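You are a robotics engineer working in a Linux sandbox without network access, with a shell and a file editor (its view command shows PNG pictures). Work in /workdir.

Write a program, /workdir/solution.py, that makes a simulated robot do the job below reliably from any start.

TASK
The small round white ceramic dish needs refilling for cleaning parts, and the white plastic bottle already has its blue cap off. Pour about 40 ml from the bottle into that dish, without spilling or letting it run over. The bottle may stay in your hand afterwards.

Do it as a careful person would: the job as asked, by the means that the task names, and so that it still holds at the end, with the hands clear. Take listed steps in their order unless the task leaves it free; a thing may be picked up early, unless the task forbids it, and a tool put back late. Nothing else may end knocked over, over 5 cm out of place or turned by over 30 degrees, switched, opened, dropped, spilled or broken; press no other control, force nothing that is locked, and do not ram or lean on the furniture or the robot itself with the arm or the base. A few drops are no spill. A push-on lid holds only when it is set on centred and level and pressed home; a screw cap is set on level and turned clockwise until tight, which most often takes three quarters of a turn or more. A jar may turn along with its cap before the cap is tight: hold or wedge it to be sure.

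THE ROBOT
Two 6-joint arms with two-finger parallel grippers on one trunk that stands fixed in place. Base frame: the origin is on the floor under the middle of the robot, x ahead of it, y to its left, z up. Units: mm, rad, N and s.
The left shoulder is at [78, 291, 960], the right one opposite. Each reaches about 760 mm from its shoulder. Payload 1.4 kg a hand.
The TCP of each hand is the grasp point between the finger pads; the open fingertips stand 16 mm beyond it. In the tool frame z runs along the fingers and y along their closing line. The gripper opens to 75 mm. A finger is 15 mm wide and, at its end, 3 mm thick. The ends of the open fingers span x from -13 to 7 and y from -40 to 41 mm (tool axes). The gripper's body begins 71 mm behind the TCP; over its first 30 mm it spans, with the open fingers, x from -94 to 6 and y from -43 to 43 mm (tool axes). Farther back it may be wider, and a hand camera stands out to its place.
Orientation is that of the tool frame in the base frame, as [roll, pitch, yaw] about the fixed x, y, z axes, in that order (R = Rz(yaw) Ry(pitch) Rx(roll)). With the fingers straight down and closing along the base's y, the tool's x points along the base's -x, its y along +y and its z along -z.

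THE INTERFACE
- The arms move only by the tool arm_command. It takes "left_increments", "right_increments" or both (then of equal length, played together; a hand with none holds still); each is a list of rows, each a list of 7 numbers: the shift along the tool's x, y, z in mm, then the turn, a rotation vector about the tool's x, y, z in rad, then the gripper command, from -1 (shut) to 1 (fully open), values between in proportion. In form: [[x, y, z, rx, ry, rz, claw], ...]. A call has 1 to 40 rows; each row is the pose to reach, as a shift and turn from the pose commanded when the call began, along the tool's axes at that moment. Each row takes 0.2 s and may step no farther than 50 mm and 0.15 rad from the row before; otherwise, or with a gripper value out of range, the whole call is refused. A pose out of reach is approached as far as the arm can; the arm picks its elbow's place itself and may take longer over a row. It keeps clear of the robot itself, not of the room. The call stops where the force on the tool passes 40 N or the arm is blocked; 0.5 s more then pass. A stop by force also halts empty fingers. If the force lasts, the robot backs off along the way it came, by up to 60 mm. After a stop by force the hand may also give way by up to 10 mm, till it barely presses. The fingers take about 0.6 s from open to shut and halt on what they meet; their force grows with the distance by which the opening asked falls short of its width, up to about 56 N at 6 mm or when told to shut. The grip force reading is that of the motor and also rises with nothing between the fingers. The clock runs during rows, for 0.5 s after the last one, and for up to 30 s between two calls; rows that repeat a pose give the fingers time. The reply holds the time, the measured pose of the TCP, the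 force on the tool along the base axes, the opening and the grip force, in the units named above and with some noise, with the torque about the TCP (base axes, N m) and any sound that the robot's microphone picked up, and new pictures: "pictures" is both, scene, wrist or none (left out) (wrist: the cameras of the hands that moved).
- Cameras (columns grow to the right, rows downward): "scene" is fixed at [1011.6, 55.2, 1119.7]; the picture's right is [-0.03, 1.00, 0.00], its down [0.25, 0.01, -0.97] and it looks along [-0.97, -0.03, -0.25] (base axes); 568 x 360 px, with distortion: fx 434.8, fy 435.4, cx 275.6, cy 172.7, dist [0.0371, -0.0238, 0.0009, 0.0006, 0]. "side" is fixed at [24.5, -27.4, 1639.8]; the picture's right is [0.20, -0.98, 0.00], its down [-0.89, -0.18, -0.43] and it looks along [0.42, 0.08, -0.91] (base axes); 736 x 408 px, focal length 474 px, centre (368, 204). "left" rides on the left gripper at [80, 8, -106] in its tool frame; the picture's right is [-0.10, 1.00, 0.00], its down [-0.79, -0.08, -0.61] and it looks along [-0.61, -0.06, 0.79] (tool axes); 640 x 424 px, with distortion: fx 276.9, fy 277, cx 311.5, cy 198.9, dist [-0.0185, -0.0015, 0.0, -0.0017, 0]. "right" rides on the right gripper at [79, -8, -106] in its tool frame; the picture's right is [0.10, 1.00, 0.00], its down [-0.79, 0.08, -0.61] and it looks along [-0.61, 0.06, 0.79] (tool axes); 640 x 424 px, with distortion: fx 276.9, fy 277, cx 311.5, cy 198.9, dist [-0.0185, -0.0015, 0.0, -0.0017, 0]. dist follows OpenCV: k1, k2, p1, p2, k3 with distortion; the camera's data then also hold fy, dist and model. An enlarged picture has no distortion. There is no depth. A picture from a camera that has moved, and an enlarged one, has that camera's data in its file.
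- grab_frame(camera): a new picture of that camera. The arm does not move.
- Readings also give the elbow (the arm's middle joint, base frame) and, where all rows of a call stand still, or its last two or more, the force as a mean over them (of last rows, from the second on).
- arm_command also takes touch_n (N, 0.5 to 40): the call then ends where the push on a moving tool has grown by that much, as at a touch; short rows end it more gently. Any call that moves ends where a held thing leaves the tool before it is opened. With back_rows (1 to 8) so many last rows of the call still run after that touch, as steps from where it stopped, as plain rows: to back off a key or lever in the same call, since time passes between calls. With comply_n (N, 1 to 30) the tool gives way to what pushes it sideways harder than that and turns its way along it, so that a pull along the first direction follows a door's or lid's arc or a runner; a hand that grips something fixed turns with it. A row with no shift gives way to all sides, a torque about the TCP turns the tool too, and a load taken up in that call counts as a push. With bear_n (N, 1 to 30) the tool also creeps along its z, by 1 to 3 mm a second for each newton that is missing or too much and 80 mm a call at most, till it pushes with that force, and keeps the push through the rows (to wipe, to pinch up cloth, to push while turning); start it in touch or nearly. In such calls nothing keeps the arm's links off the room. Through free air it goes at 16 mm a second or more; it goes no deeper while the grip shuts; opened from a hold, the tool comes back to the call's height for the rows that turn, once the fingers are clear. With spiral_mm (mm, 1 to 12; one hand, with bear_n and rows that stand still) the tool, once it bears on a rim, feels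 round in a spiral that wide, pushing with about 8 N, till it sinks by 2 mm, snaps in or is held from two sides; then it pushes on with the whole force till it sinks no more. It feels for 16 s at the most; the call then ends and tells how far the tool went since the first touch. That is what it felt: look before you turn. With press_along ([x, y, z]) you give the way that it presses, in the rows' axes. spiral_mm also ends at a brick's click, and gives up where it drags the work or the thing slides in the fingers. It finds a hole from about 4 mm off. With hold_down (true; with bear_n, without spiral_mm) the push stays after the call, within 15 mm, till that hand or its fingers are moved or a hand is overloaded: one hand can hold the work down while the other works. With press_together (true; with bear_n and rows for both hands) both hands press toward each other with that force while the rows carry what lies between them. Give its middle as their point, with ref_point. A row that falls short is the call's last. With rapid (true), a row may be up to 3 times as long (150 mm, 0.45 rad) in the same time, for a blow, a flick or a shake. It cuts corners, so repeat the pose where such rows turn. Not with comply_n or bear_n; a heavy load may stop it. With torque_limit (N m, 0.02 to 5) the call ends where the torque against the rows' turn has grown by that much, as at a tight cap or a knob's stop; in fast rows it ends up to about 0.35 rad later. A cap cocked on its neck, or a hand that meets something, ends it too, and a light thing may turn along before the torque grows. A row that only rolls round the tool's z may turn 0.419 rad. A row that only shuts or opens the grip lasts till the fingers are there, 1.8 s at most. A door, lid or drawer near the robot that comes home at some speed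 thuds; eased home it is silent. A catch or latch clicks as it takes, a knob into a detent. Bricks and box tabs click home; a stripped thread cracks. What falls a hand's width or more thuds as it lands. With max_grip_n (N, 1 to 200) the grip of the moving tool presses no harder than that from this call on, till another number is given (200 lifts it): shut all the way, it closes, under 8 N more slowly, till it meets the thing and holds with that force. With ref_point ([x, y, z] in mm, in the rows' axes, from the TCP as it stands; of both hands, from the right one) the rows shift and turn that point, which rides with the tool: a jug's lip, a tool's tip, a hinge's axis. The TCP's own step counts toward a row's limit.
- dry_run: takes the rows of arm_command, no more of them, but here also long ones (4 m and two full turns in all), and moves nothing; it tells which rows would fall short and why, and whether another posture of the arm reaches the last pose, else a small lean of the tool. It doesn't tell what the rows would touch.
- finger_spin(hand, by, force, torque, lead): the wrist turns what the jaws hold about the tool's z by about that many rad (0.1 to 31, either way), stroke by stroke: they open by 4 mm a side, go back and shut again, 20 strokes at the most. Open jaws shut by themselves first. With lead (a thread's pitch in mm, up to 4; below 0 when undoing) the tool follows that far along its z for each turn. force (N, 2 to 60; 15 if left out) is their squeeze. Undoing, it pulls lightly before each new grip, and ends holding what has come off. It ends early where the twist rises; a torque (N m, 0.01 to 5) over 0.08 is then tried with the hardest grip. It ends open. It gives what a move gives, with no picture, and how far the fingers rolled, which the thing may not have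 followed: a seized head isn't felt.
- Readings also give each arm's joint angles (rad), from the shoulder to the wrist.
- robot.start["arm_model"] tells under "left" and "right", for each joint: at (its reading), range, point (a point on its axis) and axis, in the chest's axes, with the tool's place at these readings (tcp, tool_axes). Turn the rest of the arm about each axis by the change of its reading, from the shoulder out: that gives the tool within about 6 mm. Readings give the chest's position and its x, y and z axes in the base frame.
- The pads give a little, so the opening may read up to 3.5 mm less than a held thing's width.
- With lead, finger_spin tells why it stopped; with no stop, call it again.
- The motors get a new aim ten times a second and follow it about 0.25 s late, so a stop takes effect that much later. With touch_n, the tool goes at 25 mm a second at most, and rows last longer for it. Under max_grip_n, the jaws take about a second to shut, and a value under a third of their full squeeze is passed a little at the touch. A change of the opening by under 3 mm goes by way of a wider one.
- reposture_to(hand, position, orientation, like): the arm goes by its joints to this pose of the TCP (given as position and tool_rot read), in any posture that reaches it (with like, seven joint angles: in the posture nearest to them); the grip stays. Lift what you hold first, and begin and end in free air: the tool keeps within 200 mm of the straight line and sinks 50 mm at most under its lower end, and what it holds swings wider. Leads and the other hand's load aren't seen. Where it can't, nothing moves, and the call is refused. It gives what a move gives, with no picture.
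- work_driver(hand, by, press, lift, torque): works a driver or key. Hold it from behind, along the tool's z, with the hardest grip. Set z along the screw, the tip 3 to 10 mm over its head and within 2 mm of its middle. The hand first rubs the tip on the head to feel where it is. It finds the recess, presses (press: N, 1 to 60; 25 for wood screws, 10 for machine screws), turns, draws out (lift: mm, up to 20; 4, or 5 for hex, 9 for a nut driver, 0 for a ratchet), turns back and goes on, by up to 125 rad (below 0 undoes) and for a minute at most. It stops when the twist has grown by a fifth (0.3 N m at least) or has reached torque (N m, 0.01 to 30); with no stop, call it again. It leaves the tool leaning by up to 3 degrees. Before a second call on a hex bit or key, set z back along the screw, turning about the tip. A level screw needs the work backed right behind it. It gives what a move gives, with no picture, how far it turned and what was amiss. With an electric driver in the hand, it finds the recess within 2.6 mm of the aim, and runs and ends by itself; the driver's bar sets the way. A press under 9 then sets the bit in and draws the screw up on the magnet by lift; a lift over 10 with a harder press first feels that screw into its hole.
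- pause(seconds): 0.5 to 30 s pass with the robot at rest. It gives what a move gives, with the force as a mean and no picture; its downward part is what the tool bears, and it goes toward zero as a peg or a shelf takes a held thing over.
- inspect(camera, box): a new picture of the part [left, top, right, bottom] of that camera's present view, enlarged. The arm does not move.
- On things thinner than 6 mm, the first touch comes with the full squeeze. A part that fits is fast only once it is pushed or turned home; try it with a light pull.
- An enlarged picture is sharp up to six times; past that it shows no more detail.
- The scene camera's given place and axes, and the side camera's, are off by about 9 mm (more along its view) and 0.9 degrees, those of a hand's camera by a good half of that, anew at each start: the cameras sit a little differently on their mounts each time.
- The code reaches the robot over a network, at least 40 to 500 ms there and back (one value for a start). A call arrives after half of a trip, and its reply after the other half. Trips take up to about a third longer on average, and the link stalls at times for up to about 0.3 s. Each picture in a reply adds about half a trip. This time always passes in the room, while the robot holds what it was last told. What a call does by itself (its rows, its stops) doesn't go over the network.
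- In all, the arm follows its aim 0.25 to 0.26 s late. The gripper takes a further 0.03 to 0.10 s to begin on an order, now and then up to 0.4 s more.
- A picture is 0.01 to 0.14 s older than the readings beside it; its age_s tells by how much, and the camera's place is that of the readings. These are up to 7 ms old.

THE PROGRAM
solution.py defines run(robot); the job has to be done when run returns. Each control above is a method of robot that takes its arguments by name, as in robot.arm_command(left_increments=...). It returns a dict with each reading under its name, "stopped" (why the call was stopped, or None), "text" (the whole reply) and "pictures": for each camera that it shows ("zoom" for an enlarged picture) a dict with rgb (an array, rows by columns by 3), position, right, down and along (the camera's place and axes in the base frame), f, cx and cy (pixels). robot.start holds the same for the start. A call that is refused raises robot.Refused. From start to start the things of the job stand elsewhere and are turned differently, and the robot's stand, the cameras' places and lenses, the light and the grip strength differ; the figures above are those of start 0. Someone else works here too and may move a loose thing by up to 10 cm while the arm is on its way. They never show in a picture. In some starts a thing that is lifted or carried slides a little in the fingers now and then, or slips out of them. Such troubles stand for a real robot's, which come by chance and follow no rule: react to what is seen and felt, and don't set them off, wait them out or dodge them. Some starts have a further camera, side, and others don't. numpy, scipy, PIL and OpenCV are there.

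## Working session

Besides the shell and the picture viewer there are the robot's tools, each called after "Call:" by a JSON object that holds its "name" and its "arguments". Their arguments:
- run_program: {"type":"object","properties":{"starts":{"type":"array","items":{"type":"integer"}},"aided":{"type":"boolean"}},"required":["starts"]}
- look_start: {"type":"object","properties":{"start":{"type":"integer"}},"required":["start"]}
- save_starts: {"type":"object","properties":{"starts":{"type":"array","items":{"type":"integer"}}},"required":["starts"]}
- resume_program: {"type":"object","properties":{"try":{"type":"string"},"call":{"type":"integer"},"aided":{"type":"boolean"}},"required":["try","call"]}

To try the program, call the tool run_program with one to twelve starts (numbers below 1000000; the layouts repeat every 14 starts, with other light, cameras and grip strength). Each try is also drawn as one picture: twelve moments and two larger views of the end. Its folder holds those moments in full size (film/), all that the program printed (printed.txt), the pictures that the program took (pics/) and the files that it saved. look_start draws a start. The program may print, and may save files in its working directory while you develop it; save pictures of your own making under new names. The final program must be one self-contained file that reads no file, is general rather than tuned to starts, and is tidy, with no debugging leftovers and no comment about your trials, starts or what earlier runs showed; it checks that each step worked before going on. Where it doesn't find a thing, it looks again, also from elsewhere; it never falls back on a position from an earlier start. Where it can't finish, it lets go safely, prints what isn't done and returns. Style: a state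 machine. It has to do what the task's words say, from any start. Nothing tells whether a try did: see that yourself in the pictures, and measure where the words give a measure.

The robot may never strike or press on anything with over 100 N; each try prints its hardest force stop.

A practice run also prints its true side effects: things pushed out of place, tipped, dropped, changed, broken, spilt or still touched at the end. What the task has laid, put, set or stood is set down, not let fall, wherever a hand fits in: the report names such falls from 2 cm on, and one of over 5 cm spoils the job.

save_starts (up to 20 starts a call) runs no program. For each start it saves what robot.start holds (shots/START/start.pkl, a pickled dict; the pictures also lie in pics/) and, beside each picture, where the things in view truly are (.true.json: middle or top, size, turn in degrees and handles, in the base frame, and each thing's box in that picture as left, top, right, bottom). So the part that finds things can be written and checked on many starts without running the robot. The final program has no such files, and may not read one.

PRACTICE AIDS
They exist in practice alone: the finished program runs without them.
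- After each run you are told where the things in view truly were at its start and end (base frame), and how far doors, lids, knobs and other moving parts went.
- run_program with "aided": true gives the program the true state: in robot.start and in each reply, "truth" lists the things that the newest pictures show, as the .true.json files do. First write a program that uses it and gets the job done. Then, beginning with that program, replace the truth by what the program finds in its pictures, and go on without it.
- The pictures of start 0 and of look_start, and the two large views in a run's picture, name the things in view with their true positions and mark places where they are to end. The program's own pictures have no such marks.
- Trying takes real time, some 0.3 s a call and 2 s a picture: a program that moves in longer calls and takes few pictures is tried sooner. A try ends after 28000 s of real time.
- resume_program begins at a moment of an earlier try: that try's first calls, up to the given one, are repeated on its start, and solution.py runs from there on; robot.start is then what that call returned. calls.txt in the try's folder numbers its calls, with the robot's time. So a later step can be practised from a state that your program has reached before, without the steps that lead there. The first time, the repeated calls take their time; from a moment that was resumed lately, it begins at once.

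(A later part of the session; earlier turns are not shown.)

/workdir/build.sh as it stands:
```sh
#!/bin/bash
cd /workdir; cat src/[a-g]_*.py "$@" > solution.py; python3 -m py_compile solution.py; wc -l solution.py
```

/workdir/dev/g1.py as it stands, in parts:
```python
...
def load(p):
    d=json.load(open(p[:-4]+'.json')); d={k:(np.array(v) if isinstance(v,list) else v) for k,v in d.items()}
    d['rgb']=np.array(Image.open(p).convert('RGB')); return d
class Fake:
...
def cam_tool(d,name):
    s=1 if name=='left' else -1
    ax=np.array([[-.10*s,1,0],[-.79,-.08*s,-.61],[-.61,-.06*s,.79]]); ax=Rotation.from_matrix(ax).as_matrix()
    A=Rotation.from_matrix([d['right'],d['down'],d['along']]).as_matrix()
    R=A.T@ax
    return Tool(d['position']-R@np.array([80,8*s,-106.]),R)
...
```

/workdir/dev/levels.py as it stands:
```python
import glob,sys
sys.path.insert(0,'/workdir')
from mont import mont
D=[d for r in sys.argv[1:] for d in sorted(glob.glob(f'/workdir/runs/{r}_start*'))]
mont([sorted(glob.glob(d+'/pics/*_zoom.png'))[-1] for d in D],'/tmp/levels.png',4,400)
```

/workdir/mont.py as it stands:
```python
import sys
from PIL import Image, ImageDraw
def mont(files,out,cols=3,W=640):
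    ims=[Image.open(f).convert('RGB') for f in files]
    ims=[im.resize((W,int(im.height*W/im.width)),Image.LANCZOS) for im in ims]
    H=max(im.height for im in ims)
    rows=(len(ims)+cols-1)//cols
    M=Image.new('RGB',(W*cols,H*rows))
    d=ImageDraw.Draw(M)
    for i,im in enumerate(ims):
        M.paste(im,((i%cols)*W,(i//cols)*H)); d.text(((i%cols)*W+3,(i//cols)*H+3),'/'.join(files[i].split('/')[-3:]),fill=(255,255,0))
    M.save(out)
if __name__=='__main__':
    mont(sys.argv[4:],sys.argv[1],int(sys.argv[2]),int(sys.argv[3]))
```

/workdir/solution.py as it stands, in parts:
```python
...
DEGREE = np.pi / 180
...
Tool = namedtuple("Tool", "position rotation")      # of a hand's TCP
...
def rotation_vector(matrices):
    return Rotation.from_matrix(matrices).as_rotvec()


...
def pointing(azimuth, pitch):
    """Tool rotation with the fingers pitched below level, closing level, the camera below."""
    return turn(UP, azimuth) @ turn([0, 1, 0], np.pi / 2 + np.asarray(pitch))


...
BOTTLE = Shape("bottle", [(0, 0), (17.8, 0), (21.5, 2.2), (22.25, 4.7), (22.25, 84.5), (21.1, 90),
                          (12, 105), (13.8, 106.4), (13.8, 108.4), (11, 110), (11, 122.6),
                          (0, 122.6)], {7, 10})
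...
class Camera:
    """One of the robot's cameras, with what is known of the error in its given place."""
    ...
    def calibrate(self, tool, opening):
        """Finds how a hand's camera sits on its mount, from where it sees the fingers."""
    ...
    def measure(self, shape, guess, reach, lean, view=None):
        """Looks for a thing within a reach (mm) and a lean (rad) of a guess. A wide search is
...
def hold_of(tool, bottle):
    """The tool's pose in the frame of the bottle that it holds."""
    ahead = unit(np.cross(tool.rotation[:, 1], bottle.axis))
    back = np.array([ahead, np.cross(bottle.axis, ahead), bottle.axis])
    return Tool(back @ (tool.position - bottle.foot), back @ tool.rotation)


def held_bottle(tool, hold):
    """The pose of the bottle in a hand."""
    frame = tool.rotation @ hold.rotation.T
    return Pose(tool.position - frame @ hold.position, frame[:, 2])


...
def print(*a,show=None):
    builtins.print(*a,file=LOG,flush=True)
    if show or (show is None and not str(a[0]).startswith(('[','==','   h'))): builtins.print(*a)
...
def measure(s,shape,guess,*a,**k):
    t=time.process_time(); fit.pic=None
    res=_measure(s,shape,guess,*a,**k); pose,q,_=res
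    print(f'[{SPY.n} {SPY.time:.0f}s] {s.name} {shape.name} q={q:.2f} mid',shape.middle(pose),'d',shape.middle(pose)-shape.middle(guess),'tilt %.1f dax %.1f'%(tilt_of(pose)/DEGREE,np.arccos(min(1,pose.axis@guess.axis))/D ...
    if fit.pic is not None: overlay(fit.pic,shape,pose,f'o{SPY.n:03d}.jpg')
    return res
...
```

View /tmp/levels.png

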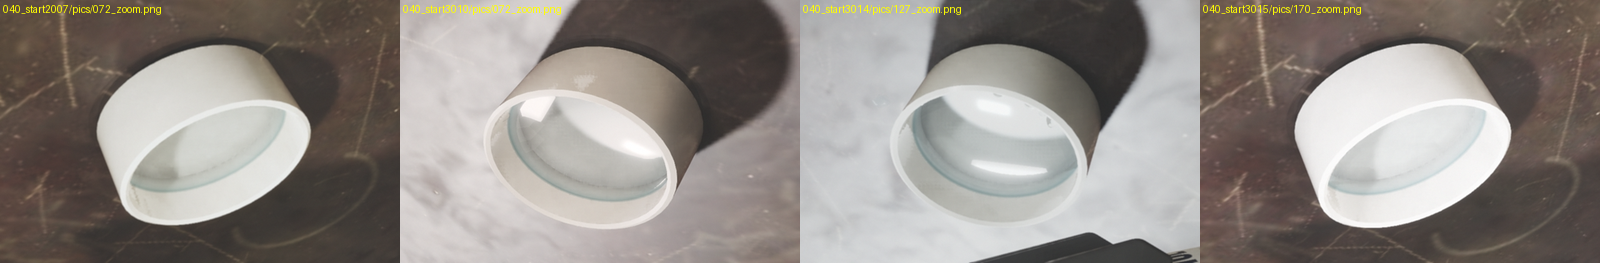

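```bash
cd /workdir; grep -n -A12 "== grasp" runs/040_start3015/log.txt | cut -c1-140 | head -70; ls runs/040_start3015/o0[2-9]*.jpg | tr '\n' ' '; grep -l "slipped\|left the tool" runs/*/printed.txt | while read f; do echo $f $(grep -c "slipped\|left the tool" $f); done
```

```text
14:== grasp [23 48s]
15-[24 48s] right bottle q=0.50 mid [316.  113.3 848.9] d [ 0.3 -0.7 -0.4] tilt 2.0 dax 0.4 | 
16-== check_hold [26 55s]
17-Trouble in step grasp: the bottle has slipped.
18-== recover [26 55s]
19-[27 55s] right bottle q=0.63 mid [310.5 105.1 848.8] d [ -5.7 -10.2  -6.2] tilt 1.9 dax 2.9 | 
20-== withdraw [27 55s]
21-== look [31 73s]
22-[33 73s] scene dish q=0.86 mid [ 422.8 -135.6  788.6] d [-7.2 -5.6 -5.4] tilt 0.6 dax 0.6 | 
23-[35 73s] scene bottle q=0.95 mid [309.8  91.2 835.8] d [-10.2  -3.8  -5.5] tilt 1.0 dax 1.0 | 
24-== choose [35 73s]
25-[ plan right -0.82 grasp [67.3 30. ] pour [-20.6  30. ] 2.3 [ 0.4  0.6  1.3  0.7  0.8 -1.5]
26-== watch [35 73s]
--
32:== grasp [50 119s]
33-[51 119s] right bottle q=0.63 mid [310.  105.  849.6] d [-0.2 -1.   0.3] tilt 2.4 dax 3.0 | 
34-== check_hold [53 126s]
35-Trouble in step grasp: the bottle has slipped.
36-== recover [53 126s]
37-[54 126s] right bottle q=0.56 mid [304.9  98.4 848.8] d [ -4.9 -10.9  -7.3] tilt 3.7 dax 1.6 | 
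38-== withdraw [54 126s]
39-== look [58 144s]
40-[60 144s] scene dish q=0.86 mid [ 422.8 -135.6  788.6] d [-7.2 -5.6 -5.4] tilt 0.6 dax 0.6 | 
41-[62 144s] scene bottle q=0.96 mid [305.2  85.  835.7] d [-9.8 -5.  -5.6] tilt 1.0 dax 1.0 | 
42-== choose [62 144s]
43-[ plan right -0.82 grasp [67.4 30. ] pour [-20.6  30. ] 2.3 [ 0.4  0.6  1.3  0.7  0.8 -1.5]
44-== watch [62 144s]
--
50:== grasp [77 184s]
51-[78 184s] right bottle q=0.59 mid [305.3  98.9 848.9] d [ 0.1 -0.6 -0.2] tilt 2.7 dax 1.6 | 
52-== check_hold [80 191s]
53-Trouble in step grasp: the bottle has slipped.
54-== recover [80 191s]
55-[81 191s] right bottle q=0.58 mid [302.8  96.4 848.7] d [-3.5 -6.3 -9.6] tilt 3.2 dax 1.3 | 
56-== withdraw [81 191s]
57-== look [85 209s]
58-[87 209s] scene dish q=0.87 mid [ 422.8 -135.6  788.6] d [-7.2 -5.6 -5.4] tilt 0.6 dax 0.6 | 
59-[89 209s] scene bottle q=0.96 mid [301.8  82.2 835.4] d [-10.7  -5.3  -5.9] tilt 1.1 dax 1.1 | 
60-== choose [89 209s]
61-[ plan right -0.82 grasp [67.6 30. ] pour [-20.6  30. ] 2.3 [ 0.4  0.6  1.3  0.7  0.8 -1.5]
62-== watch [89 209s]
--
68:== grasp [104 249s]
69-[105 249s] right bottle q=0.59 mid [302.5  96.5 848.6] d [0.6 1.1 0.1] tilt 2.8 dax 0.9 | 
70-== check_hold [108 257s]
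71-[109 257s] right bottle q=0.55 mid [301.1  93.  892.6] d [-2.3 -3.5 -3.5] tilt 3.8 dax 2.0 | 
72-   hold [ 3.6 -0.1 71.4] [ 0.1 32.8  0. ] 42.9
73-== carry [109 257s]
74-[111 257s] left dish q=0.83 mid [ 425.2 -125.4  794.3] d [-0.2 -0.4  0.3] tilt 0.0 dax 0.0 | 
75-[115 264s] left dish q=0.81 mid [ 425.3 -125.3  794.4] d [0.1 0.  0.1] tilt 0.0 dax 0.0 | 
76-== align [116 270s]
77-== check_hold [117 271s]
78-[118 271s] right bottle q=0.67 mid [ 363.4 -104.2  892. ] d [ 0.1 -1.9  2.5] tilt 58.2 dax 0.1 | 
79-   hold [ 5.9  0.6 69.5] [ 0.1 32.7  0. ] 42.4
80-[120 271s] left dish q=0.82 mid [ 425.3 -125.4  794.5] d [-0.  -0.1  0.1] tilt 0.0 dax 0.0 | 
runs/040_start3015/o021.jpg runs/040_start3015/o024.jpg runs/040_start3015/o027.jpg runs/040_start3015/o033.jpg runs/040_start3015/o035.jpg runs/040_start3015/o038.jpg runs/040_start3015/o041.jpg runs/040_start3015/o045.jpg runs/040_start3015/o049.jpg runs/040_start3015/o051.jpg runs/040_start3015/o054.jpg runs/040_start3015/o060.jpg runs/040_start3015/o062.jpg runs/040_start3015/o065.jpg runs/040_start3015/o068.jpg runs/040_start3015/o073.jpg runs/040_start3015/o076.jpg runs/040_start3015/o078.jpg runs/040_start3015/o081.jpg runs/040_start3015/o087.jpg runs/040_start3015/o089.jpg runs/040_start3015/o092.jpg runs/040_start3015/o095.jpg runs/040_start3015/o099.jpg runs/015_start20/printed.txt 1
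runs/016_start20/printed.txt 1
runs/021_start20/printed.txt 2
runs/021_start38/printed.txt 2
runs/023_start32/printed.txt 2
runs/024_start32/printed.txt 3
runs/024_start38/printed.txt 3
runs/025_start32/printed.txt 1
runs/025_start38/printed.txt 1
runs/026_start42/printed.txt 2
runs/026_start43/printed.txt 2
runs/029_start500007/printed.txt 2
runs/032_start1007/printed.txt 2
runs/033_start2004/printed.txt 1
runs/038_start3012/printed.txt 1
runs/040_start3015/printed.txt 3
```

```bash
cd /workdir; D=runs/040_start3015; python3 mont.py /tmp/m.png 3 600 $D/o024.jpg $D/o051.jpg $D/o105.jpg $D/o027.jpg $D/o054.jpg $D/o109.jpg; for f in $(grep -l "slipped\|left the tool" runs/*/printed.txt); do d=$(dirname $f); echo "$d: $(grep -h 'Trouble' $f | cut -c17-60 | tr '\n' '|')"; done; for s in 20 38 32 42 43 500007 1007 2004 3012 3015 3014 3010; do echo "$s layout $((s%14)) runs: $(ls -d runs/*_start$s | cut -c6-8 | tr '\n' ' ')"; done
```

```text
runs/015_start20: grasp: the right arm stopped: stopped in row|set_down: the right arm stopped: out of reac|look: the bottle is not to be seen.|look: the bottle is not to be seen.|look: the bottle is not to be seen.|look: the bottle is not to be seen.|look: the bottle is not to be seen.|look: the bottle is not to be seen.|
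runs/016_start20: 
runs/021_start20: pour: injected 2.|set_down: the right arm stopped: out of reac|grasp: the left arm stopped: stopped in row |grasp: the right arm stopped: stopped in row|reach: the right arm stopped: out of reach.|
runs/021_start38: grasp: the bottle has slipped.|pour: injected 2.|align: the left camera doesn't show the bott|grasp: the bottle has slipped.|align: the left camera doesn't show the bott|
runs/023_start32: grasp: the bottle has slipped.|grasp: the left arm stopped: stopped in row |
runs/024_start32: 
runs/024_start38: 
runs/025_start32: 
runs/025_start38: 
runs/026_start42: grasp: the bottle has slipped.|grasp: the bottle has slipped.|
runs/026_start43: grasp: the bottle has slipped.|grasp: the bottle has slipped.|
runs/029_start500007: grasp: the left arm stopped: stopped in row |grasp: the bottle has slipped.|
runs/032_start1007: grasp: the bottle has slipped.|grasp: the bottle has slipped.|align: the right camera doesn't show the bot|
runs/033_start2004: grasp: the bottle has slipped.|
runs/038_start3012: grasp: the left arm stopped: stopped in row |
runs/040_start3015: grasp: the bottle has slipped.|grasp: the bottle has slipped.|grasp: the bottle has slipped.|
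20 layout 6 runs: 015 016 019 020 021 027 
38 layout 10 runs: 020 021 024 025 
32 layout 4 runs: 019 023 024 025 
42 layout 0 runs: 020 026 
43 layout 1 runs: 020 024 026 
500007 layout 11 runs: 029 
1007 layout 13 runs: 032 
2004 layout 2 runs: 033 
3012 layout 2 runs: 038 
3015 layout 5 runs: 038 039 040 
3014 layout 4 runs: 038 039 040 
3010 layout 0 runs: 038 039 040 
```

View /tmp/m.png

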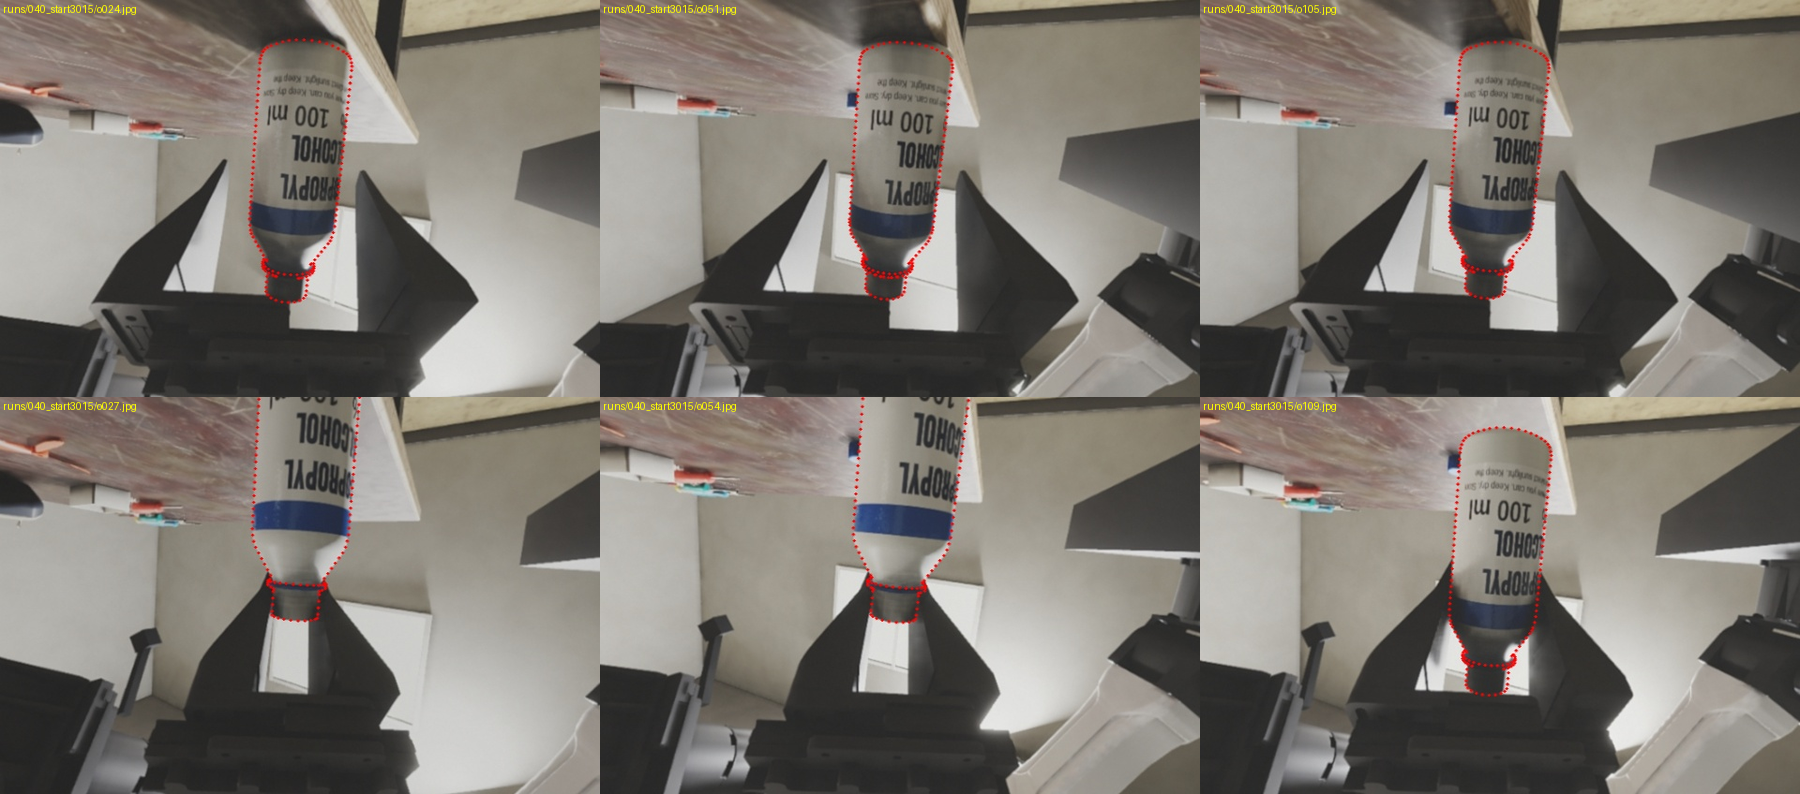

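```bash
cd /workdir; rm -rf src_v5; cp -r src src_v5; ./build.sh; awk 'length>100' solution.py; grep -n "open(\|imwrite\|pickle\|DEV\|dose_tilt" solution.py; cp solution.py final_d.py
```

```text
1138 solution.py
```

Call:
{"name": "run_program", "arguments": {"starts": [3017,3018,3019,3020,3021,3022,3023]}}

```text
start 3017: the program ran to its end; ended at 96 s after 63 calls; force stops 0; side effects: none; picture: runs/041_start3017/film.png
truly, at the start (base frame, mm): alcohol bottle middle [395.0, 59.0, 841.0], turned 139.0 degrees; cleaning dish middle [460.0, -60.0, 794.0], turned 13.0 degrees; alcohol bottle cap middle [450.0, 170.0, 787.0], turned 90.0 degrees; capacitor middle [671.0, -201.0, 790.0], turned -170.0 degrees; orange right-turning propeller middle [661.0, -92.0, 783.0], turned -134.0 degrees
truly, at the end (base frame, mm): alcohol bottle middle [379.0, -85.0, 881.0], turned 161.0 degrees; cleaning dish middle [460.0, -60.0, 794.0], turned 13.0 degrees; capacitor middle [671.0, -201.0, 790.0], turned -170.0 degrees; orange right-turning propeller middle [661.0, -92.0, 783.0], turned -134.0 degrees; spare battery connector middle [713.0, -203.0, 784.0], turned 131.0 degrees; battery lead middle [726.0, -261.0, 790.0]; alcohol bottle cap middle [450.0, 170.0, 787.0], turned 90.0 degrees; battery lead middle [733.0, -261.0, 790.0]; purple battery plug middle [739.0, -201.0, 784.0], turned 96.0 degrees; purple standoff middle [755.0, -204.0, 783.0], turned 90.0 degrees; green left-turning propeller middle [765.0, -42.0, 783.0], turned 152.0 degrees; orange left-turning propeller middle [676.0, 50.0, 783.0], turned -171.0 degrees; battery charger plug middle [652.0, -510.0, 828.0], turned 90.0 degrees; green right-turning propeller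 middle [847.0, -137.0, 783.0], turned 115.0 degrees; battery charger cord middle [735.0, -488.0, 802.0]; arm switch middle [874.0, -30.0, 854.0], turned to -16.0 degrees (shut -16.0, open 16.0)
truly, parts that move: arm switch turns from -16 (shut) to 16 (open) degrees: -16 at the start, -16 to -16 on the way, -16 at the end; transmitter model wheel turns from 0 (shut) to 360 (open) degrees: -0 at the start, -0 to -0 on the way, -0 at the end
Done: the dish holds about 41 ml.

start 3018: the program ran to its end; ended at 95 s after 63 calls; force stops 0; side effects: none; picture: runs/041_start3018/film.png
truly, at the start (base frame, mm): alcohol bottle middle [363.0, -67.0, 841.0], turned -128.0 degrees; cleaning dish middle [372.0, -213.0, 794.0], turned -55.0 degrees; alcohol bottle cap middle [400.0, 120.0, 787.0], turned 90.0 degrees; capacitor middle [621.0, -251.0, 790.0], turned -170.0 degrees; orange right-turning propeller middle [611.0, -142.0, 783.0], turned -134.0 degrees; spare battery connector middle [663.0, -253.0, 784.0], turned 131.0 degrees
truly, at the end (base frame, mm): alcohol bottle middle [432.0, -163.0, 890.0], turned -162.0 degrees; cleaning dish middle [372.0, -213.0, 794.0], turned -55.0 degrees; capacitor middle [621.0, -251.0, 790.0], turned -170.0 degrees; orange right-turning propeller middle [611.0, -142.0, 783.0], turned -134.0 degrees; purple flight battery middle [670.0, -395.0, 795.0], turned -92.0 degrees; battery lead middle [676.0, -311.0, 790.0]; spare battery connector middle [663.0, -253.0, 784.0], turned 131.0 degrees; battery lead middle [683.0, -311.0, 790.0]; purple battery plug middle [689.0, -251.0, 784.0], turned 96.0 degrees; battery charger plug middle [602.0, -560.0, 828.0], turned 90.0 degrees;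 purple standoff middle [705.0, -254.0, 783.0], turned 90.0 degrees; orange left-turning propeller middle [626.0, 0.0, 783.0], turned -171.0 degrees; alcohol bottle cap middle [400.0, 120.0, 787.0], turned 90.0 degrees; battery charger cord middle [685.0, -538.0, 802.0]; charger start key middle [770.0, -415.0, 828.0], slid to -0.0 (shut 0.0, open 2.0); green left-turning propeller middle [715.0, -92.0, 783.0], turned 152.0 degrees
truly, parts that move: charger start key slides from 0 (shut) to 2 (open) mm: -0 at the start, -0 to -0 on the way, -0 at the end
Done: the dish holds about 39 ml.

start 3019: the program ran to its end; ended at 122 s after 72 calls; force stops 0; side effects: none; picture: runs/041_start3019/film.png
truly, at the start (base frame, mm): alcohol bottle middle [437.0, -72.0, 841.0], turned 93.0 degrees; cleaning dish middle [420.0, -224.0, 794.0], turned 159.0 degrees; alcohol bottle cap middle [400.0, 120.0, 787.0], turned 90.0 degrees; capacitor middle [621.0, -251.0, 790.0], turned -170.0 degrees; orange right-turning propeller middle [611.0, -142.0, 783.0], turned -134.0 degrees; spare battery connector middle [663.0, -253.0, 784.0], turned 131.0 degrees; battery lead middle [676.0, -311.0, 790.0]; battery lead middle [683.0, -311.0, 790.0]; purple battery plug middle [689.0, -251.0, 784.0], turned 96.0 degrees; purple flight battery middle [670.0, -395.0, 795.0], turned -92.0 degrees
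truly, at the end (base frame, mm): alcohol bottle middle [353.0, -184.0, 871.0], turned 68.0 degrees; cleaning dish middle [420.0, -224.0, 794.0], turned 159.0 degrees; orange right-turning propeller middle [611.0, -142.0, 783.0], turned -134.0 degrees; orange left-turning propeller middle [626.0, 0.0, 783.0], turned -171.0 degrees; capacitor middle [621.0, -251.0, 790.0], turned -170.0 degrees; green left-turning propeller middle [715.0, -92.0, 783.0], turned 152.0 degrees; alcohol bottle cap middle [400.0, 120.0, 787.0], turned 90.0 degrees; spare battery connector middle [663.0, -253.0, 784.0], turned 131.0 degrees; purple battery plug middle [689.0, -251.0, 784.0], turned 96.0 degrees; purple standoff middle [705.0, -254.0, 783.0], turned 90.0 degrees; battery lead middle [676.0, -311.0, 790.0]; battery lead middle [683.0, -311.0, 790.0]; drone transmitter middle [844.0, -21.0, 799.0], turned 93.0 degrees; white parts tray middle [776.0, 124.0, 797.0], turned 92.0 degrees; green right-turning propeller middle [797.0, -187.0, 783.0], turned 115.0 degrees; purple flight battery middle [670.0, -395.0, 795.0], turned -92.0 degrees
truly, parts that move: yaw stick turns from 0 (shut) to 22 (open) degrees: -0 at the start, -0 to -0 on the way, -0 at the end; transmitter model wheel turns from 0 (shut) to 360 (open) degrees: -0 at the start, -0 to -0 on the way, -0 at the end; arm switch turns from -16 (shut) to 16 (open) degrees: -16 at the start, -16 to -16 on the way, -16 at the end; beeper switch turns from -16 (shut) to 16 (open) degrees: -16 at the start, -16 to -16 on the way, -16 at the end
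Done: the dish holds about 43 ml.

start 3020: the program ran to its end; ended at 106 s after 64 calls; force stops 0; side effects: none; picture: runs/041_start3020/film.png
truly, at the start (base frame, mm): alcohol bottle middle [512.0, 82.0, 841.0], turned 130.0 degrees; cleaning dish middle [483.0, -110.0, 794.0], turned 115.0 degrees; alcohol bottle cap middle [450.0, 170.0, 787.0], turned 90.0 degrees; capacitor middle [671.0, -201.0, 790.0], turned -170.0 degrees
truly, at the end (base frame, mm): alcohol bottle middle [531.0, -55.0, 897.0], turned 78.0 degrees; cleaning dish middle [483.0, -110.0, 794.0], turned 115.0 degrees; capacitor middle [671.0, -201.0, 790.0], turned -170.0 degrees; orange right-turning propeller middle [661.0, -92.0, 783.0], turned -134.0 degrees; spare battery connector middle [713.0, -203.0, 784.0], turned 131.0 degrees; battery lead middle [726.0, -261.0, 790.0]; battery lead middle [733.0, -261.0, 790.0]; purple battery plug middle [739.0, -201.0, 784.0], turned 96.0 degrees; orange left-turning propeller middle [676.0, 50.0, 783.0], turned -171.0 degrees; purple standoff middle [755.0, -204.0, 783.0], turned 90.0 degrees; purple flight battery middle [720.0, -345.0, 795.0], turned -92.0 degrees; alcohol bottle cap middle [450.0, 170.0, 787.0], turned 90.0 degrees; green left-turning propeller middle [765.0, -42.0, 783.0], turned 152.0 degrees; charger start key middle [820.0, -365.0, 828.0], slid to -0.0 (shut 0.0, open 2.0); battery checker middle [845.0, -268.0, 793.0], turned 90.0 degrees; green right-turning propeller middle [847.0, -137.0, 783.0], turned 115.0 degrees
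truly, parts that move: charger start key slides from 0 (shut) to 2 (open) mm: -0 at the start, -0 to -0 on the way, -0 at the end
Done: the dish holds about 42 ml.

start 3021: the program ran to its end; ended at 99 s after 65 calls; force stops 0; side effects: none; picture: runs/041_start3021/film.png
truly, at the start (base frame, mm): alcohol bottle middle [474.0, 8.0, 841.0], turned 50.0 degrees; cleaning dish middle [477.0, -130.0, 794.0], turned -47.0 degrees; alcohol bottle cap middle [450.0, 120.0, 787.0], turned 90.0 degrees
truly, at the end (base frame, mm): alcohol bottle middle [532.0, -81.0, 893.0], turned -3.0 degrees; cleaning dish middle [477.0, -130.0, 794.0], turned -47.0 degrees; capacitor middle [671.0, -251.0, 790.0], turned -170.0 degrees; orange right-turning propeller middle [661.0, -142.0, 783.0], turned -134.0 degrees; spare battery connector middle [713.0, -253.0, 784.0], turned 131.0 degrees; orange left-turning propeller middle [676.0, 0.0, 783.0], turned -171.0 degrees; purple battery plug middle [739.0, -251.0, 784.0], turned 96.0 degrees; battery lead middle [726.0, -311.0, 790.0]; battery lead middle [734.0, -311.0, 790.0]; purple standoff middle [755.0, -254.0, 783.0], turned 90.0 degrees; alcohol bottle cap middle [450.0, 120.0, 787.0], turned 90.0 degrees; purple flight battery middle [720.0, -395.0, 795.0], turned -92.0 degrees; green left-turning propeller middle [765.0, -91.0, 783.0], turned 152.0 degrees; green right-turning propeller middle [847.0, -187.0, 783.0], turned 115.0 degrees; battery checker middle [845.0, -318.0, 793.0], turned 90.0 degrees; arm switch middle [874.0, -79.0, 854.0], turned to -16.0 degrees (shut -16.0, open 16.0)
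truly, parts that move: arm switch turns from -16 (shut) to 16 (open) degrees: -16 at the start, -16 to -16 on the way, -16 at the end
Done: the dish holds about 43 ml.

start 3022: the program ran to its end; ended at 104 s after 65 calls; force stops 0; side effects: none; picture: runs/041_start3022/film.png
truly, at the start (base frame, mm): alcohol bottle middle [444.0, -17.0, 841.0], turned -86.0 degrees; cleaning dish middle [457.0, -147.0, 794.0], turned -144.0 degrees; alcohol bottle cap middle [450.0, 170.0, 787.0], turned 90.0 degrees; capacitor middle [671.0, -201.0, 790.0], turned -170.0 degrees
truly, at the end (base frame, mm): alcohol bottle middle [409.0, -79.0, 892.0], turned -145.0 degrees; cleaning dish middle [457.0, -147.0, 794.0], turned -144.0 degrees; orange left-turning propeller middle [676.0, 50.0, 783.0], turned -171.0 degrees; orange right-turning propeller middle [661.0, -92.0, 783.0], turned -134.0 degrees; alcohol bottle cap middle [450.0, 170.0, 787.0], turned 90.0 degrees; capacitor middle [671.0, -201.0, 790.0], turned -170.0 degrees; green left-turning propeller middle [765.0, -42.0, 783.0], turned 152.0 degrees; spare battery connector middle [713.0, -203.0, 784.0], turned 131.0 degrees; arm switch middle [874.0, -30.0, 854.0], turned to -16.0 degrees (shut -16.0, open 16.0); transmitter model wheel middle [878.0, 28.0, 847.0], turned to -0.0 degrees (shut 0.0, open 360.0); purple battery plug middle [739.0, -201.0, 784.0], turned 96.0 degrees; white parts tray middle [826.0, 174.0, 797.0], turned 92.0 degrees; purple standoff middle [755.0, -204.0, 783.0], turned 90.0 degrees; transmitter select key middle [896.0, 29.0, 835.0], slid to -0.0 (shut 0.0, open 1.0); battery lead middle [726.0, -261.0, 790.0]; battery lead middle [733.0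, -261.0, 790.0]
truly, parts that move: arm switch turns from -16 (shut) to 16 (open) degrees: -16 at the start, -16 to -16 on the way, -16 at the end; transmitter model wheel turns from 0 (shut) to 360 (open) degrees: -0 at the start, -0 to -0 on the way, -0 at the end; transmitter select key slides from 0 (shut) to 1 (open) mm: -0 at the start, -0 to -0 on the way, -0 at the end; throttle stick turns from -24 (shut) to 24 (open) degrees: -24 at the start, -24 to -24 on the way, -24 at the end; beeper switch turns from -16 (shut) to 16 (open) degrees: -16 at the start, -16 to -16 on the way, -16 at the end
Done: the dish holds about 40 ml.

start 3023: the program ran to its end; ended at 91 s after 65 calls; force stops 0; side effects: none; picture: runs/041_start3023/film.png
truly, at the start (base frame, mm): alcohol bottle middle [429.0, 76.0, 841.0], turned -42.0 degrees; cleaning dish middle [421.0, -194.0, 794.0], turned -158.0 degrees; alcohol bottle cap middle [400.0, 170.0, 787.0], turned 90.0 degrees; capacitor middle [621.0, -201.0, 790.0], turned -170.0 degrees; orange right-turning propeller middle [611.0, -92.0, 783.0], turned -134.0 degrees
truly, at the end (base frame, mm): alcohol bottle middle [478.0, -139.0, 894.0], turned -74.0 degrees; cleaning dish middle [421.0, -194.0, 794.0], turned -158.0 degrees; capacitor middle [621.0, -201.0, 790.0], turned -170.0 degrees; orange right-turning propeller middle [611.0, -92.0, 783.0], turned -134.0 degrees; purple flight battery middle [670.0, -345.0, 795.0], turned -92.0 degrees; battery lead middle [676.0, -261.0, 790.0]; battery lead middle [683.0, -261.0, 790.0]; spare battery connector middle [663.0, -203.0, 784.0], turned 131.0 degrees; purple battery plug middle [689.0, -201.0, 784.0], turned 96.0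 degrees; battery charger plug middle [602.0, -510.0, 828.0], turned 90.0 degrees; purple standoff middle [705.0, -204.0, 783.0], turned 90.0 degrees; orange left-turning propeller middle [626.0, 50.0, 783.0], turned -171.0 degrees; charger start key middle [770.0, -365.0, 828.0], slid to -0.0 (shut 0.0, open 2.0); battery charger cord middle [685.0, -488.0, 802.0]; green left-turning propeller middle [715.0, -42.0, 783.0], turned 152.0 degrees; battery checker middle [795.0, -268.0, 793.0], turned 90.0 degrees
truly, parts that move: charger start key slides from 0 (shut) to 2 (open) mm: -0 at the start, -0 to -0 on the way, -0 at the end; charger mode switch turns from -18 (shut) to 18 (open) degrees: -18 at the start, -18 to -18 on the way, -18 at the end
Done: the dish holds about 42 ml.
```

Call:
{"name": "run_program", "arguments": {"starts": [3024,3025,3026,3027,3028,3029,3030]}}

```text
start 3024: the program ran to its end; ended at 100 s after 67 calls; force stops 0; side effects: none; picture: runs/042_start3024/film.png
truly, at the start (base frame, mm): alcohol bottle middle [325.0, 30.0, 841.0], turned 87.0 degrees; cleaning dish middle [492.0, 45.0, 794.0], turned -80.0 degrees; alcohol bottle cap middle [400.0, 170.0, 787.0], turned 90.0 degrees; orange right-turning propeller middle [611.0, -92.0, 783.0], turned -134.0 degrees; orange left-turning propeller middle [626.0, 50.0, 783.0], turned -171.0 degrees; capacitor middle [621.0, -201.0, 790.0], turned -170.0 degrees
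truly, at the end (base frame, mm): alcohol bottle middle [428.0, 9.0, 875.0], turned 143.0 degrees; cleaning dish middle [492.0, 45.0, 794.0], turned -80.0 degrees; alcohol bottle cap middle [400.0, 170.0, 787.0], turned 90.0 degrees; orange right-turning propeller middle [611.0, -92.0, 783.0], turned -134.0 degrees; orange left-turning propeller middle [626.0, 50.0, 783.0], turned -171.0 degrees; capacitor middle [621.0, -201.0, 790.0], turned -170.0 degrees; green left-turning propeller middle [715.0, -41.0, 783.0], turned 152.0 degrees; spare battery connector middle [663.0, -203.0, 784.0], turned 131.0 degrees; purple battery plug middle [689.0, -201.0, 784.0], turned 96.0 degrees; battery lead middle [676.0, -261.0, 790.0]; transmitter model wheel middle [828.0, 29.0, 847.0], turned to -0.0 degrees (shut 0.0, open 360.0); battery lead middle [684.0, -261.0, 790.0]; green right-turning propeller middle [797.0, -137.0, 783.0], turned 115.0 degrees; throttle stick middle [856.0, -12.0, 822.0], turned to -24.0 degrees (shut -24.0, open 24.0); drone transmitter middle [844.0, 30.0, 799.0], turned 93.0 degrees; roll stick middle [857.0, 73.0, 835.0], turned to -0.0 degrees (shut 0.0, open 22.0)
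truly, parts that move: transmitter model wheel turns from 0 (shut) to 360 (open) degrees: -0 at the start, -0 to -0 on the way, -0 at the end; throttle stick turns from -24 (shut) to 24 (open) degrees: -24 at the start, -24 to -24 on the way, -24 at the end; roll stick turns from 0 (shut) to 22 (open) degrees: -0 at the start, -0 to -0 on the way, -0 at the end; arm switch turns from -16 (shut) to 16 (open) degrees: -16 at the start, -16 to -16 on the way, -16 at the end
Done: the dish holds about 41 ml.

start 3025: the program ran to its end; ended at 172 s after 97 calls; force stops 0; side effects: none; picture: runs/042_start3025/film.png
truly, at the start (base frame, mm): alcohol bottle middle [500.0, 27.0, 841.0], turned 103.0 degrees; cleaning dish middle [408.0, -65.0, 794.0], turned 172.0 degrees; alcohol bottle cap middle [400.0, 170.0, 787.0], turned 90.0 degrees; capacitor middle [621.0, -201.0, 790.0], turned -170.0 degrees; orange right-turning propeller middle [611.0, -92.0, 783.0], turned -134.0 degrees; spare battery connector middle [663.0, -203.0, 784.0], turned 131.0 degrees
truly, at the end (base frame, mm): alcohol bottle middle [336.0, -77.0, 881.0], turned 109.0 degrees; cleaning dish middle [408.0, -65.0, 794.0], turned 172.0 degrees; capacitor middle [621.0, -201.0, 790.0], turned -170.0 degrees; alcohol bottle cap middle [400.0, 170.0, 787.0], turned 90.0 degrees; orange right-turning propeller middle [611.0, -92.0, 783.0], turned -134.0 degrees; spare battery connector middle [663.0, -203.0, 784.0], turned 131.0 degrees; battery lead middle [676.0, -261.0, 790.0]; battery lead middle [683.0, -261.0, 790.0]; purple battery plug middle [689.0, -201.0, 784.0], turned 96.0 degrees; purple flight battery middle [670.0, -345.0, 795.0], turned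 -92.0 degrees; purple standoff middle [705.0, -204.0, 783.0], turned 90.0 degrees; orange left-turning propeller middle [626.0, 50.0, 783.0], turned -171.0 degrees; battery charger plug middle [602.0, -510.0, 828.0], turned 90.0 degrees; green left-turning propeller middle [715.0, -42.0, 783.0], turned 152.0 degrees; battery checker middle [795.0, -268.0, 793.0], turned 90.0 degrees; green right-turning propeller middle [797.0, -137.0, 783.0], turned 115.0 degrees
truly, parts that move: transmitter model wheel turns from 0 (shut) to 360 (open) degrees: -0 at the start, -0 to -0 on the way, -0 at the end; arm switch turns from -16 (shut) to 16 (open) degrees: -16 at the start, -16 to -16 on the way, -16 at the end; beeper switch turns from -16 (shut) to 16 (open) degrees: -16 at the start, -16 to -16 on the way, -16 at the end
Trouble in step grasp: the bottle has slipped.
Done: the dish holds about 40 ml.

start 3026: the program ran to its end; ended at 87 s after 64 calls; force stops 0; side effects: none; picture: runs/042_start3026/film.png
truly, at the start (base frame, mm): alcohol bottle middle [477.0, 68.0, 841.0], turned 69.0 degrees; cleaning dish middle [504.0, -58.0, 794.0], turned 105.0 degrees; alcohol bottle cap middle [450.0, 170.0, 787.0], turned 90.0 degrees
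truly, at the end (base frame, mm): alcohol bottle middle [550.0, 5.0, 890.0], turned 11.0 degrees; cleaning dish middle [504.0, -58.0, 794.0], turned 105.0 degrees; orange left-turning propeller middle [676.0, 50.0, 783.0], turned -171.0 degrees; orange right-turning propeller middle [661.0, -92.0, 783.0], turned -134.0 degrees; capacitor middle [671.0, -201.0, 790.0], turned -170.0 degrees; alcohol bottle cap middle [450.0, 170.0, 787.0], turned 90.0 degrees; spare battery connector middle [713.0, -203.0, 784.0], turned 131.0 degrees; purple battery plug middle [739.0, -201.0, 784.0], turned 96.0 degrees; battery lead middle [726.0, -261.0, 790.0]; green left-turning propeller middle [765.0, -42.0, 783.0], turned 152.0 degrees; battery lead middle [733.0, -261.0, 790.0]; purple standoff middle [755.0, -204.0, 783.0], turned 90.0 degrees; purple flight battery middle [720.0, -345.0, 795.0], turned -92.0 degrees; green right-turning propeller middle [847.0, -137.0, 783.0], turned 115.0 degrees; transmitter model wheel middle [878.0, 28.0, 847.0], turned to -0.0 degrees (shut 0.0, open 360.0); beeper switch middle [868.0, 86.0, 854.0], turned to -16.0 degrees (shut -16.0, open 16.0)
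truly, parts that move: transmitter model wheel turns from 0 (shut) to 360 (open) degrees: -0 at the start, -0 to -0 on the way, -0 at the end; arm switch turns from -16 (shut) to 16 (open) degrees: -16 at the start, -16 to -16 on the way, -16 at the end; beeper switch turns from -16 (shut) to 16 (open) degrees: -16 at the start, -16 to -16 on the way, -16 at the end
Done: the dish holds about 41 ml.

start 3027: the program ran to its end; ended at 103 s after 62 calls; force stops 0; side effects: none; picture: runs/042_start3027/film.png
truly, at the start (base frame, mm): alcohol bottle middle [473.0, 233.0, 841.0], turned 178.0 degrees; cleaning dish middle [431.0, 92.0, 794.0], turned 77.0 degrees; battery charger plug middle [602.0, -460.0, 828.0], turned 90.0 degrees; alcohol bottle cap middle [400.0, 220.0, 787.0], turned 90.0 degrees; capacitor middle [621.0, -151.0, 790.0], turned -170.0 degrees; purple flight battery middle [670.0, -295.0, 795.0], turned -92.0 degrees; battery lead middle [676.0, -211.0, 790.0]; battery lead middle [683.0, -211.0, 790.0]; spare battery connector middle [663.0, -153.0, 784.0], turned 131.0 degrees; battery charger cord middle [685.0, -438.0, 802.0]; soldering station plug middle [602.0, -560.0, 828.0], turned 90.0 degrees; purple battery plug middle [689.0, -151.0, 784.0], turned 96.0 degrees; purple standoff middle [705.0, -154.0, 783.0], turned 90.0 degrees; orange right-turning propeller middle [611.0, -42.0, 783.0], turned -134.0 degrees; charger start key middle [770.0, -315.0, 828.0], slid to -0.0 (shut 0.0, open 2.0); soldering station cord middle [675.0, -559.0, 806.0]
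truly, at the end (base frame, mm): alcohol bottle middle [362.0, 57.0, 893.0], turned -144.0 degrees; cleaning dish middle [431.0, 92.0, 794.0], turned 77.0 degrees; alcohol bottle cap middle [400.0, 220.0, 787.0], turned 90.0 degrees; orange right-turning propeller middle [611.0, -42.0, 783.0], turned -134.0 degrees; capacitor middle [621.0, -151.0, 790.0], turned -170.0 degrees; orange left-turning propeller middle [626.0, 100.0, 783.0], turned -171.0 degrees; spare battery connector middle [663.0, -153.0, 784.0], turned 131.0 degrees; purple battery plug middle [689.0, -151.0, 784.0], turned 96.0 degrees; green left-turning propeller middle [715.0, 8.0, 783.0], turned 152.0 degrees; purple standoff middle [705.0, -154.0, 783.0], turned 90.0 degrees; battery lead middle [676.0, -211.0, 790.0]; battery lead middle [683.0, -211.0, 790.0]; green right-turning propeller middle [797.0, -87.0, 783.0], turned 115.0 degrees; purple flight battery middle [670.0, -295.0, 795.0], turned -92.0 degrees; battery checker middle [795.0, -218.0, 793.0], turned 90.0 degrees; white parts tray middle [776.0, 224.0, 797.0], turned 92.0 degrees
truly, parts that move: charger start key slides from 0 (shut) to 2 (open) mm: -0 at the start, -0 to -0 on the way, -0 at the end; arm switch turns from -16 (shut) to 16 (open) degrees: -16 at the start, -16 to -16 on the way, -16 at the end; transmitter model wheel turns from 0 (shut) to 360 (open) degrees: -0 at the start, -0 to -0 on the way, -0 at the end; beeper switch turns from -16 (shut) to 16 (open) degrees: -16 at the start, -16 to -16 on the way, -16 at the end
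Done: the dish holds about 38 ml.

start 3028: the program ran to its end; ended at 102 s after 63 calls; force stops 0; side effects: none; picture: runs/042_start3028/film.png
truly, at the start (base frame, mm): alcohol bottle middle [475.0, 56.0, 841.0], turned 21.0 degrees; cleaning dish middle [461.0, -67.0, 794.0], turned 8.0 degrees; alcohol bottle cap middle [400.0, 120.0, 787.0], turned 90.0 degrees; orange right-turning propeller middle [611.0, -142.0, 783.0], turned -134.0 degrees; capacitor middle [621.0, -251.0, 790.0], turned -170.0 degrees
truly, at the end (base frame, mm): alcohol bottle middle [382.0, -85.0, 874.0], turned 19.0 degrees; cleaning dish middle [461.0, -67.0, 794.0], turned 8.0 degrees; capacitor middle [621.0, -251.0, 790.0], turned -170.0 degrees; alcohol bottle cap middle [400.0, 120.0, 787.0], turned 90.0 degrees; orange right-turning propeller middle [611.0, -142.0, 783.0], turned -134.0 degrees; spare battery connector middle [663.0, -253.0, 784.0], turned 131.0 degrees; purple battery plug middle [689.0, -251.0, 784.0], turned 96.0 degrees; battery lead middle [676.0, -311.0, 790.0]; battery lead middle [684.0, -311.0, 790.0]; purple standoff middle [705.0, -254.0, 783.0], turned 90.0 degrees; orange left-turning propeller middle [626.0, 0.0, 783.0], turned -171.0 degrees; purple flight battery middle [670.0, -395.0, 795.0], turned -92.0 degrees; green left-turning propeller middle [715.0, -91.0, 783.0], turned 152.0 degrees; green right-turning propeller middle [797.0, -187.0, 783.0], turned 115.0 degrees; battery checker middle [795.0, -318.0, 793.0], turned 90.0 degrees; arm switch middle [824.0, -79.0, 854.0], turned to -16.0 degrees (shut -16.0, open 16.0)
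truly, parts that move: transmitter model wheel turns from 0 (shut) to 360 (open) degrees: -0 at the start, -0 to -0 on the way, -0 at the end; arm switch turns from -16 (shut) to 16 (open) degrees: -16 at the start, -16 to -16 on the way, -16 at the end; beeper switch turns from -16 (shut) to 16 (open) degrees: -16 at the start, -16 to -16 on the way, -16 at the end
Done: the dish holds about 41 ml.

start 3029: the program ran to its end; ended at 113 s after 63 calls; force stops 0; side effects: none; picture: runs/042_start3029/film.png
truly, at the start (base frame, mm): alcohol bottle middle [318.0, 108.0, 841.0], turned -60.0 degrees; cleaning dish middle [429.0, -127.0, 794.0], turned -127.0 degrees; alcohol bottle cap middle [400.0, 220.0, 787.0], turned 90.0 degrees; capacitor middle [621.0, -151.0, 790.0], turned -170.0 degrees; orange right-turning propeller middle [611.0, -42.0, 783.0], turned -134.0 degrees; spare battery connector middle [663.0, -153.0, 784.0], turned 131.0 degrees; orange left-turning propeller middle [626.0, 100.0, 783.0], turned -171.0 degrees; battery lead middle [676.0, -211.0, 790.0]
truly, at the end (base frame, mm): alcohol bottle middle [354.0, -105.0, 888.0], turned -105.0 degrees; cleaning dish middle [429.0, -127.0, 794.0], turned -127.0 degrees; orange left-turning propeller middle [626.0, 100.0, 783.0], turned -171.0 degrees; orange right-turning propeller middle [611.0, -42.0, 783.0], turned -134.0 degrees; alcohol bottle cap middle [400.0, 220.0, 787.0], turned 90.0 degrees; green left-turning propeller middle [715.0, 9.0, 783.0], turned 152.0 degrees; capacitor middle [621.0, -151.0, 790.0], turned -170.0 degrees; spare battery connector middle [663.0, -153.0, 784.0], turned 131.0 degrees; purple battery plug middle [689.0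, -151.0, 784.0], turned 96.0 degrees; transmitter model wheel middle [827.0, 79.0, 847.0], turned to -0.0 degrees (shut 0.0, open 360.0); purple standoff middle [705.0, -154.0, 783.0], turned 90.0 degrees; transmitter select key middle [846.0, 80.0, 835.0], slid to -0.0 (shut 0.0, open 1.0); white parts tray middle [776.0, 224.0, 797.0], turned 92.0 degrees; battery lead middle [676.0, -211.0, 790.0]; battery lead middle [684.0, -211.0, 790.0]; drone transmitter middle [843.0, 80.0, 799.0], turned 93.0 degrees
truly, parts that move: transmitter model wheel turns from 0 (shut) to 360 (open) degrees: -0 at the start, -0 to -0 on the way, -0 at the end; transmitter select key slides from 0 (shut) to 1 (open) mm: -0 at the start, -0 to -0 on the way, -0 at the end; arm switch turns from -16 (shut) to 16 (open) degrees: -16 at the start, -16 to -16 on the way, -16 at the end; beeper switch turns from -16 (shut) to 16 (open) degrees: -16 at the start, -16 to -16 on the way, -16 at the end
Done: the dish holds about 39 ml.

start 3030: the program ran to its end; ended at 97 s after 62 calls; force stops 0; side effects: none; picture: runs/042_start3030/film.png
truly, at the start (base frame, mm): alcohol bottle middle [692.0, -28.0, 841.0], turned -62.0 degrees; cleaning dish middle [605.0, 30.0, 794.0], turned 166.0 degrees; alcohol bottle cap middle [650.0, 220.0, 787.0], turned 90.0 degrees
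truly, at the end (base frame, mm): alcohol bottle middle [642.0, -33.0, 894.0], turned -26.0 degrees; cleaning dish middle [605.0, 30.0, 794.0], turned 166.0 degrees; alcohol bottle cap middle [650.0, 220.0, 787.0], turned 90.0 degrees; orange right-turning propeller middle [861.0, -42.0, 783.0], turned -134.0 degrees; capacitor middle [871.0, -151.0, 790.0], turned -170.0 degrees; orange left-turning propeller middle [876.0, 100.0, 783.0], turned -171.0 degrees; spare battery connector middle [913.0, -153.0, 784.0], turned 131.0 degrees; purple battery plug middle [939.0, -151.0, 784.0], turned 96.0 degrees; battery lead middle [926.0, -211.0, 790.0]; purple standoff middle [955.0, -154.0, 783.0], turned 90.0 degrees; green left-turning propeller middle [965.0, 8.0, 783.0], turned 152.0 degrees; battery lead middle [933.0, -211.0, 790.0]; purple flight battery middle [920.0, -295.0, 795.0], turned -92.0 degrees; white parts tray middle [1026.0, 224.0, 797.0], turned 92.0 degrees; green right-turning propeller middle [1047.0, -87.0, 783.0], turned 115.0 degrees; arm switch middle [1074.0, 20.0, 854.0], turned to -16.0 degrees (shut -16.0, open 16.0)
truly, parts that move: transmitter model wheel turns from 0 (shut) to 360 (open) degrees: -0 at the start, -0 to -0 on the way, -0 at the end; arm switch turns from -16 (shut) to 16 (open) degrees: -16 at the start, -16 to -16 on the way, -16 at the end
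Done: the dish holds about 39 ml.
```

```bash
cd /workdir; python3 dev/levels.py 041 042; cmp solution.py final_d.py && cmp solution.py runs/042_start3030/solution.py && echo same
cat > dev/g3.py <<'EOF'
import sys,glob,json
sys.path.insert(0,'/workdir/dev')
from g1 import *
for d in sorted(glob.glob('/workdir/runs/04[12]_start*')):
    n={c:sorted(glob.glob(f'{d}/pics/*_{c}.png')) for c in('left','right')}
    name=min(n,key=lambda c:n[c][-1]); F=n[name]
    fk=Fake(name); cam=Camera(fk,name); fk.d=load(F[1]); cam.calibrate(cam_tool(fk.d,name),74.7)
    hold=Tool(np.array([2,0,70.]),pointing(0,28*DEGREE)); out=[]
    k=int(sys.argv[1]) if len(sys.argv)>1 else 5
    for f in F[-(6 if '3019' in d else 5):]:
        fk.d=load(f); t=cam_tool(fk.d,name); s=cam.measure(BOTTLE,held_bottle(t,hold),10,.12); h=hold_of(t,s.pose)
        if s.quality>.42: hold=h
        out.append('%.0f/%.1f'%(h.position[2],np.degrees(rotation_vector(h.rotation@pointing(0,0).T))[1]))
    print(d[-4:],name,*out)
EOF
python3 dev/g3.py
```

```text
same
3017 left 70/28.9 70/28.3 70/28.1 70/28.2 70/28.2
3018 left 69/27.0 69/27.1 69/27.6 69/27.5 69/27.3
3019 right 72/31.8 72/32.3 72/32.2 72/32.2 72/32.5 72/32.6
3020 left 69/29.2 70/31.1 70/31.0 70/34.0 70/34.0
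3021 left 68/29.7 68/30.8 68/31.1 68/31.0 68/31.0
3022 right 70/32.3 70/32.2 70/32.5 71/32.2 71/32.2
3023 left 68/28.3 68/28.4 68/28.6 68/29.0 68/28.8
3024 left 68/30.4 68/30.6 68/30.4 68/30.4 68/30.4
3025 left 72/28.3 73/28.8 72/33.2 72/33.1 72/33.4
3026 left 70/29.9 70/31.4 70/31.4 70/31.0 70/30.8
3027 left 70/29.3 70/29.8 71/30.1 71/30.2 71/30.2
3028 left 69/29.9 70/31.2 70/31.1 70/31.3 70/31.3
3029 right 70/27.4 70/28.0 70/27.7 70/27.5 70/27.6
3030 right 72/22.6 72/22.4 72/22.2 72/22.2 72/22.1
```

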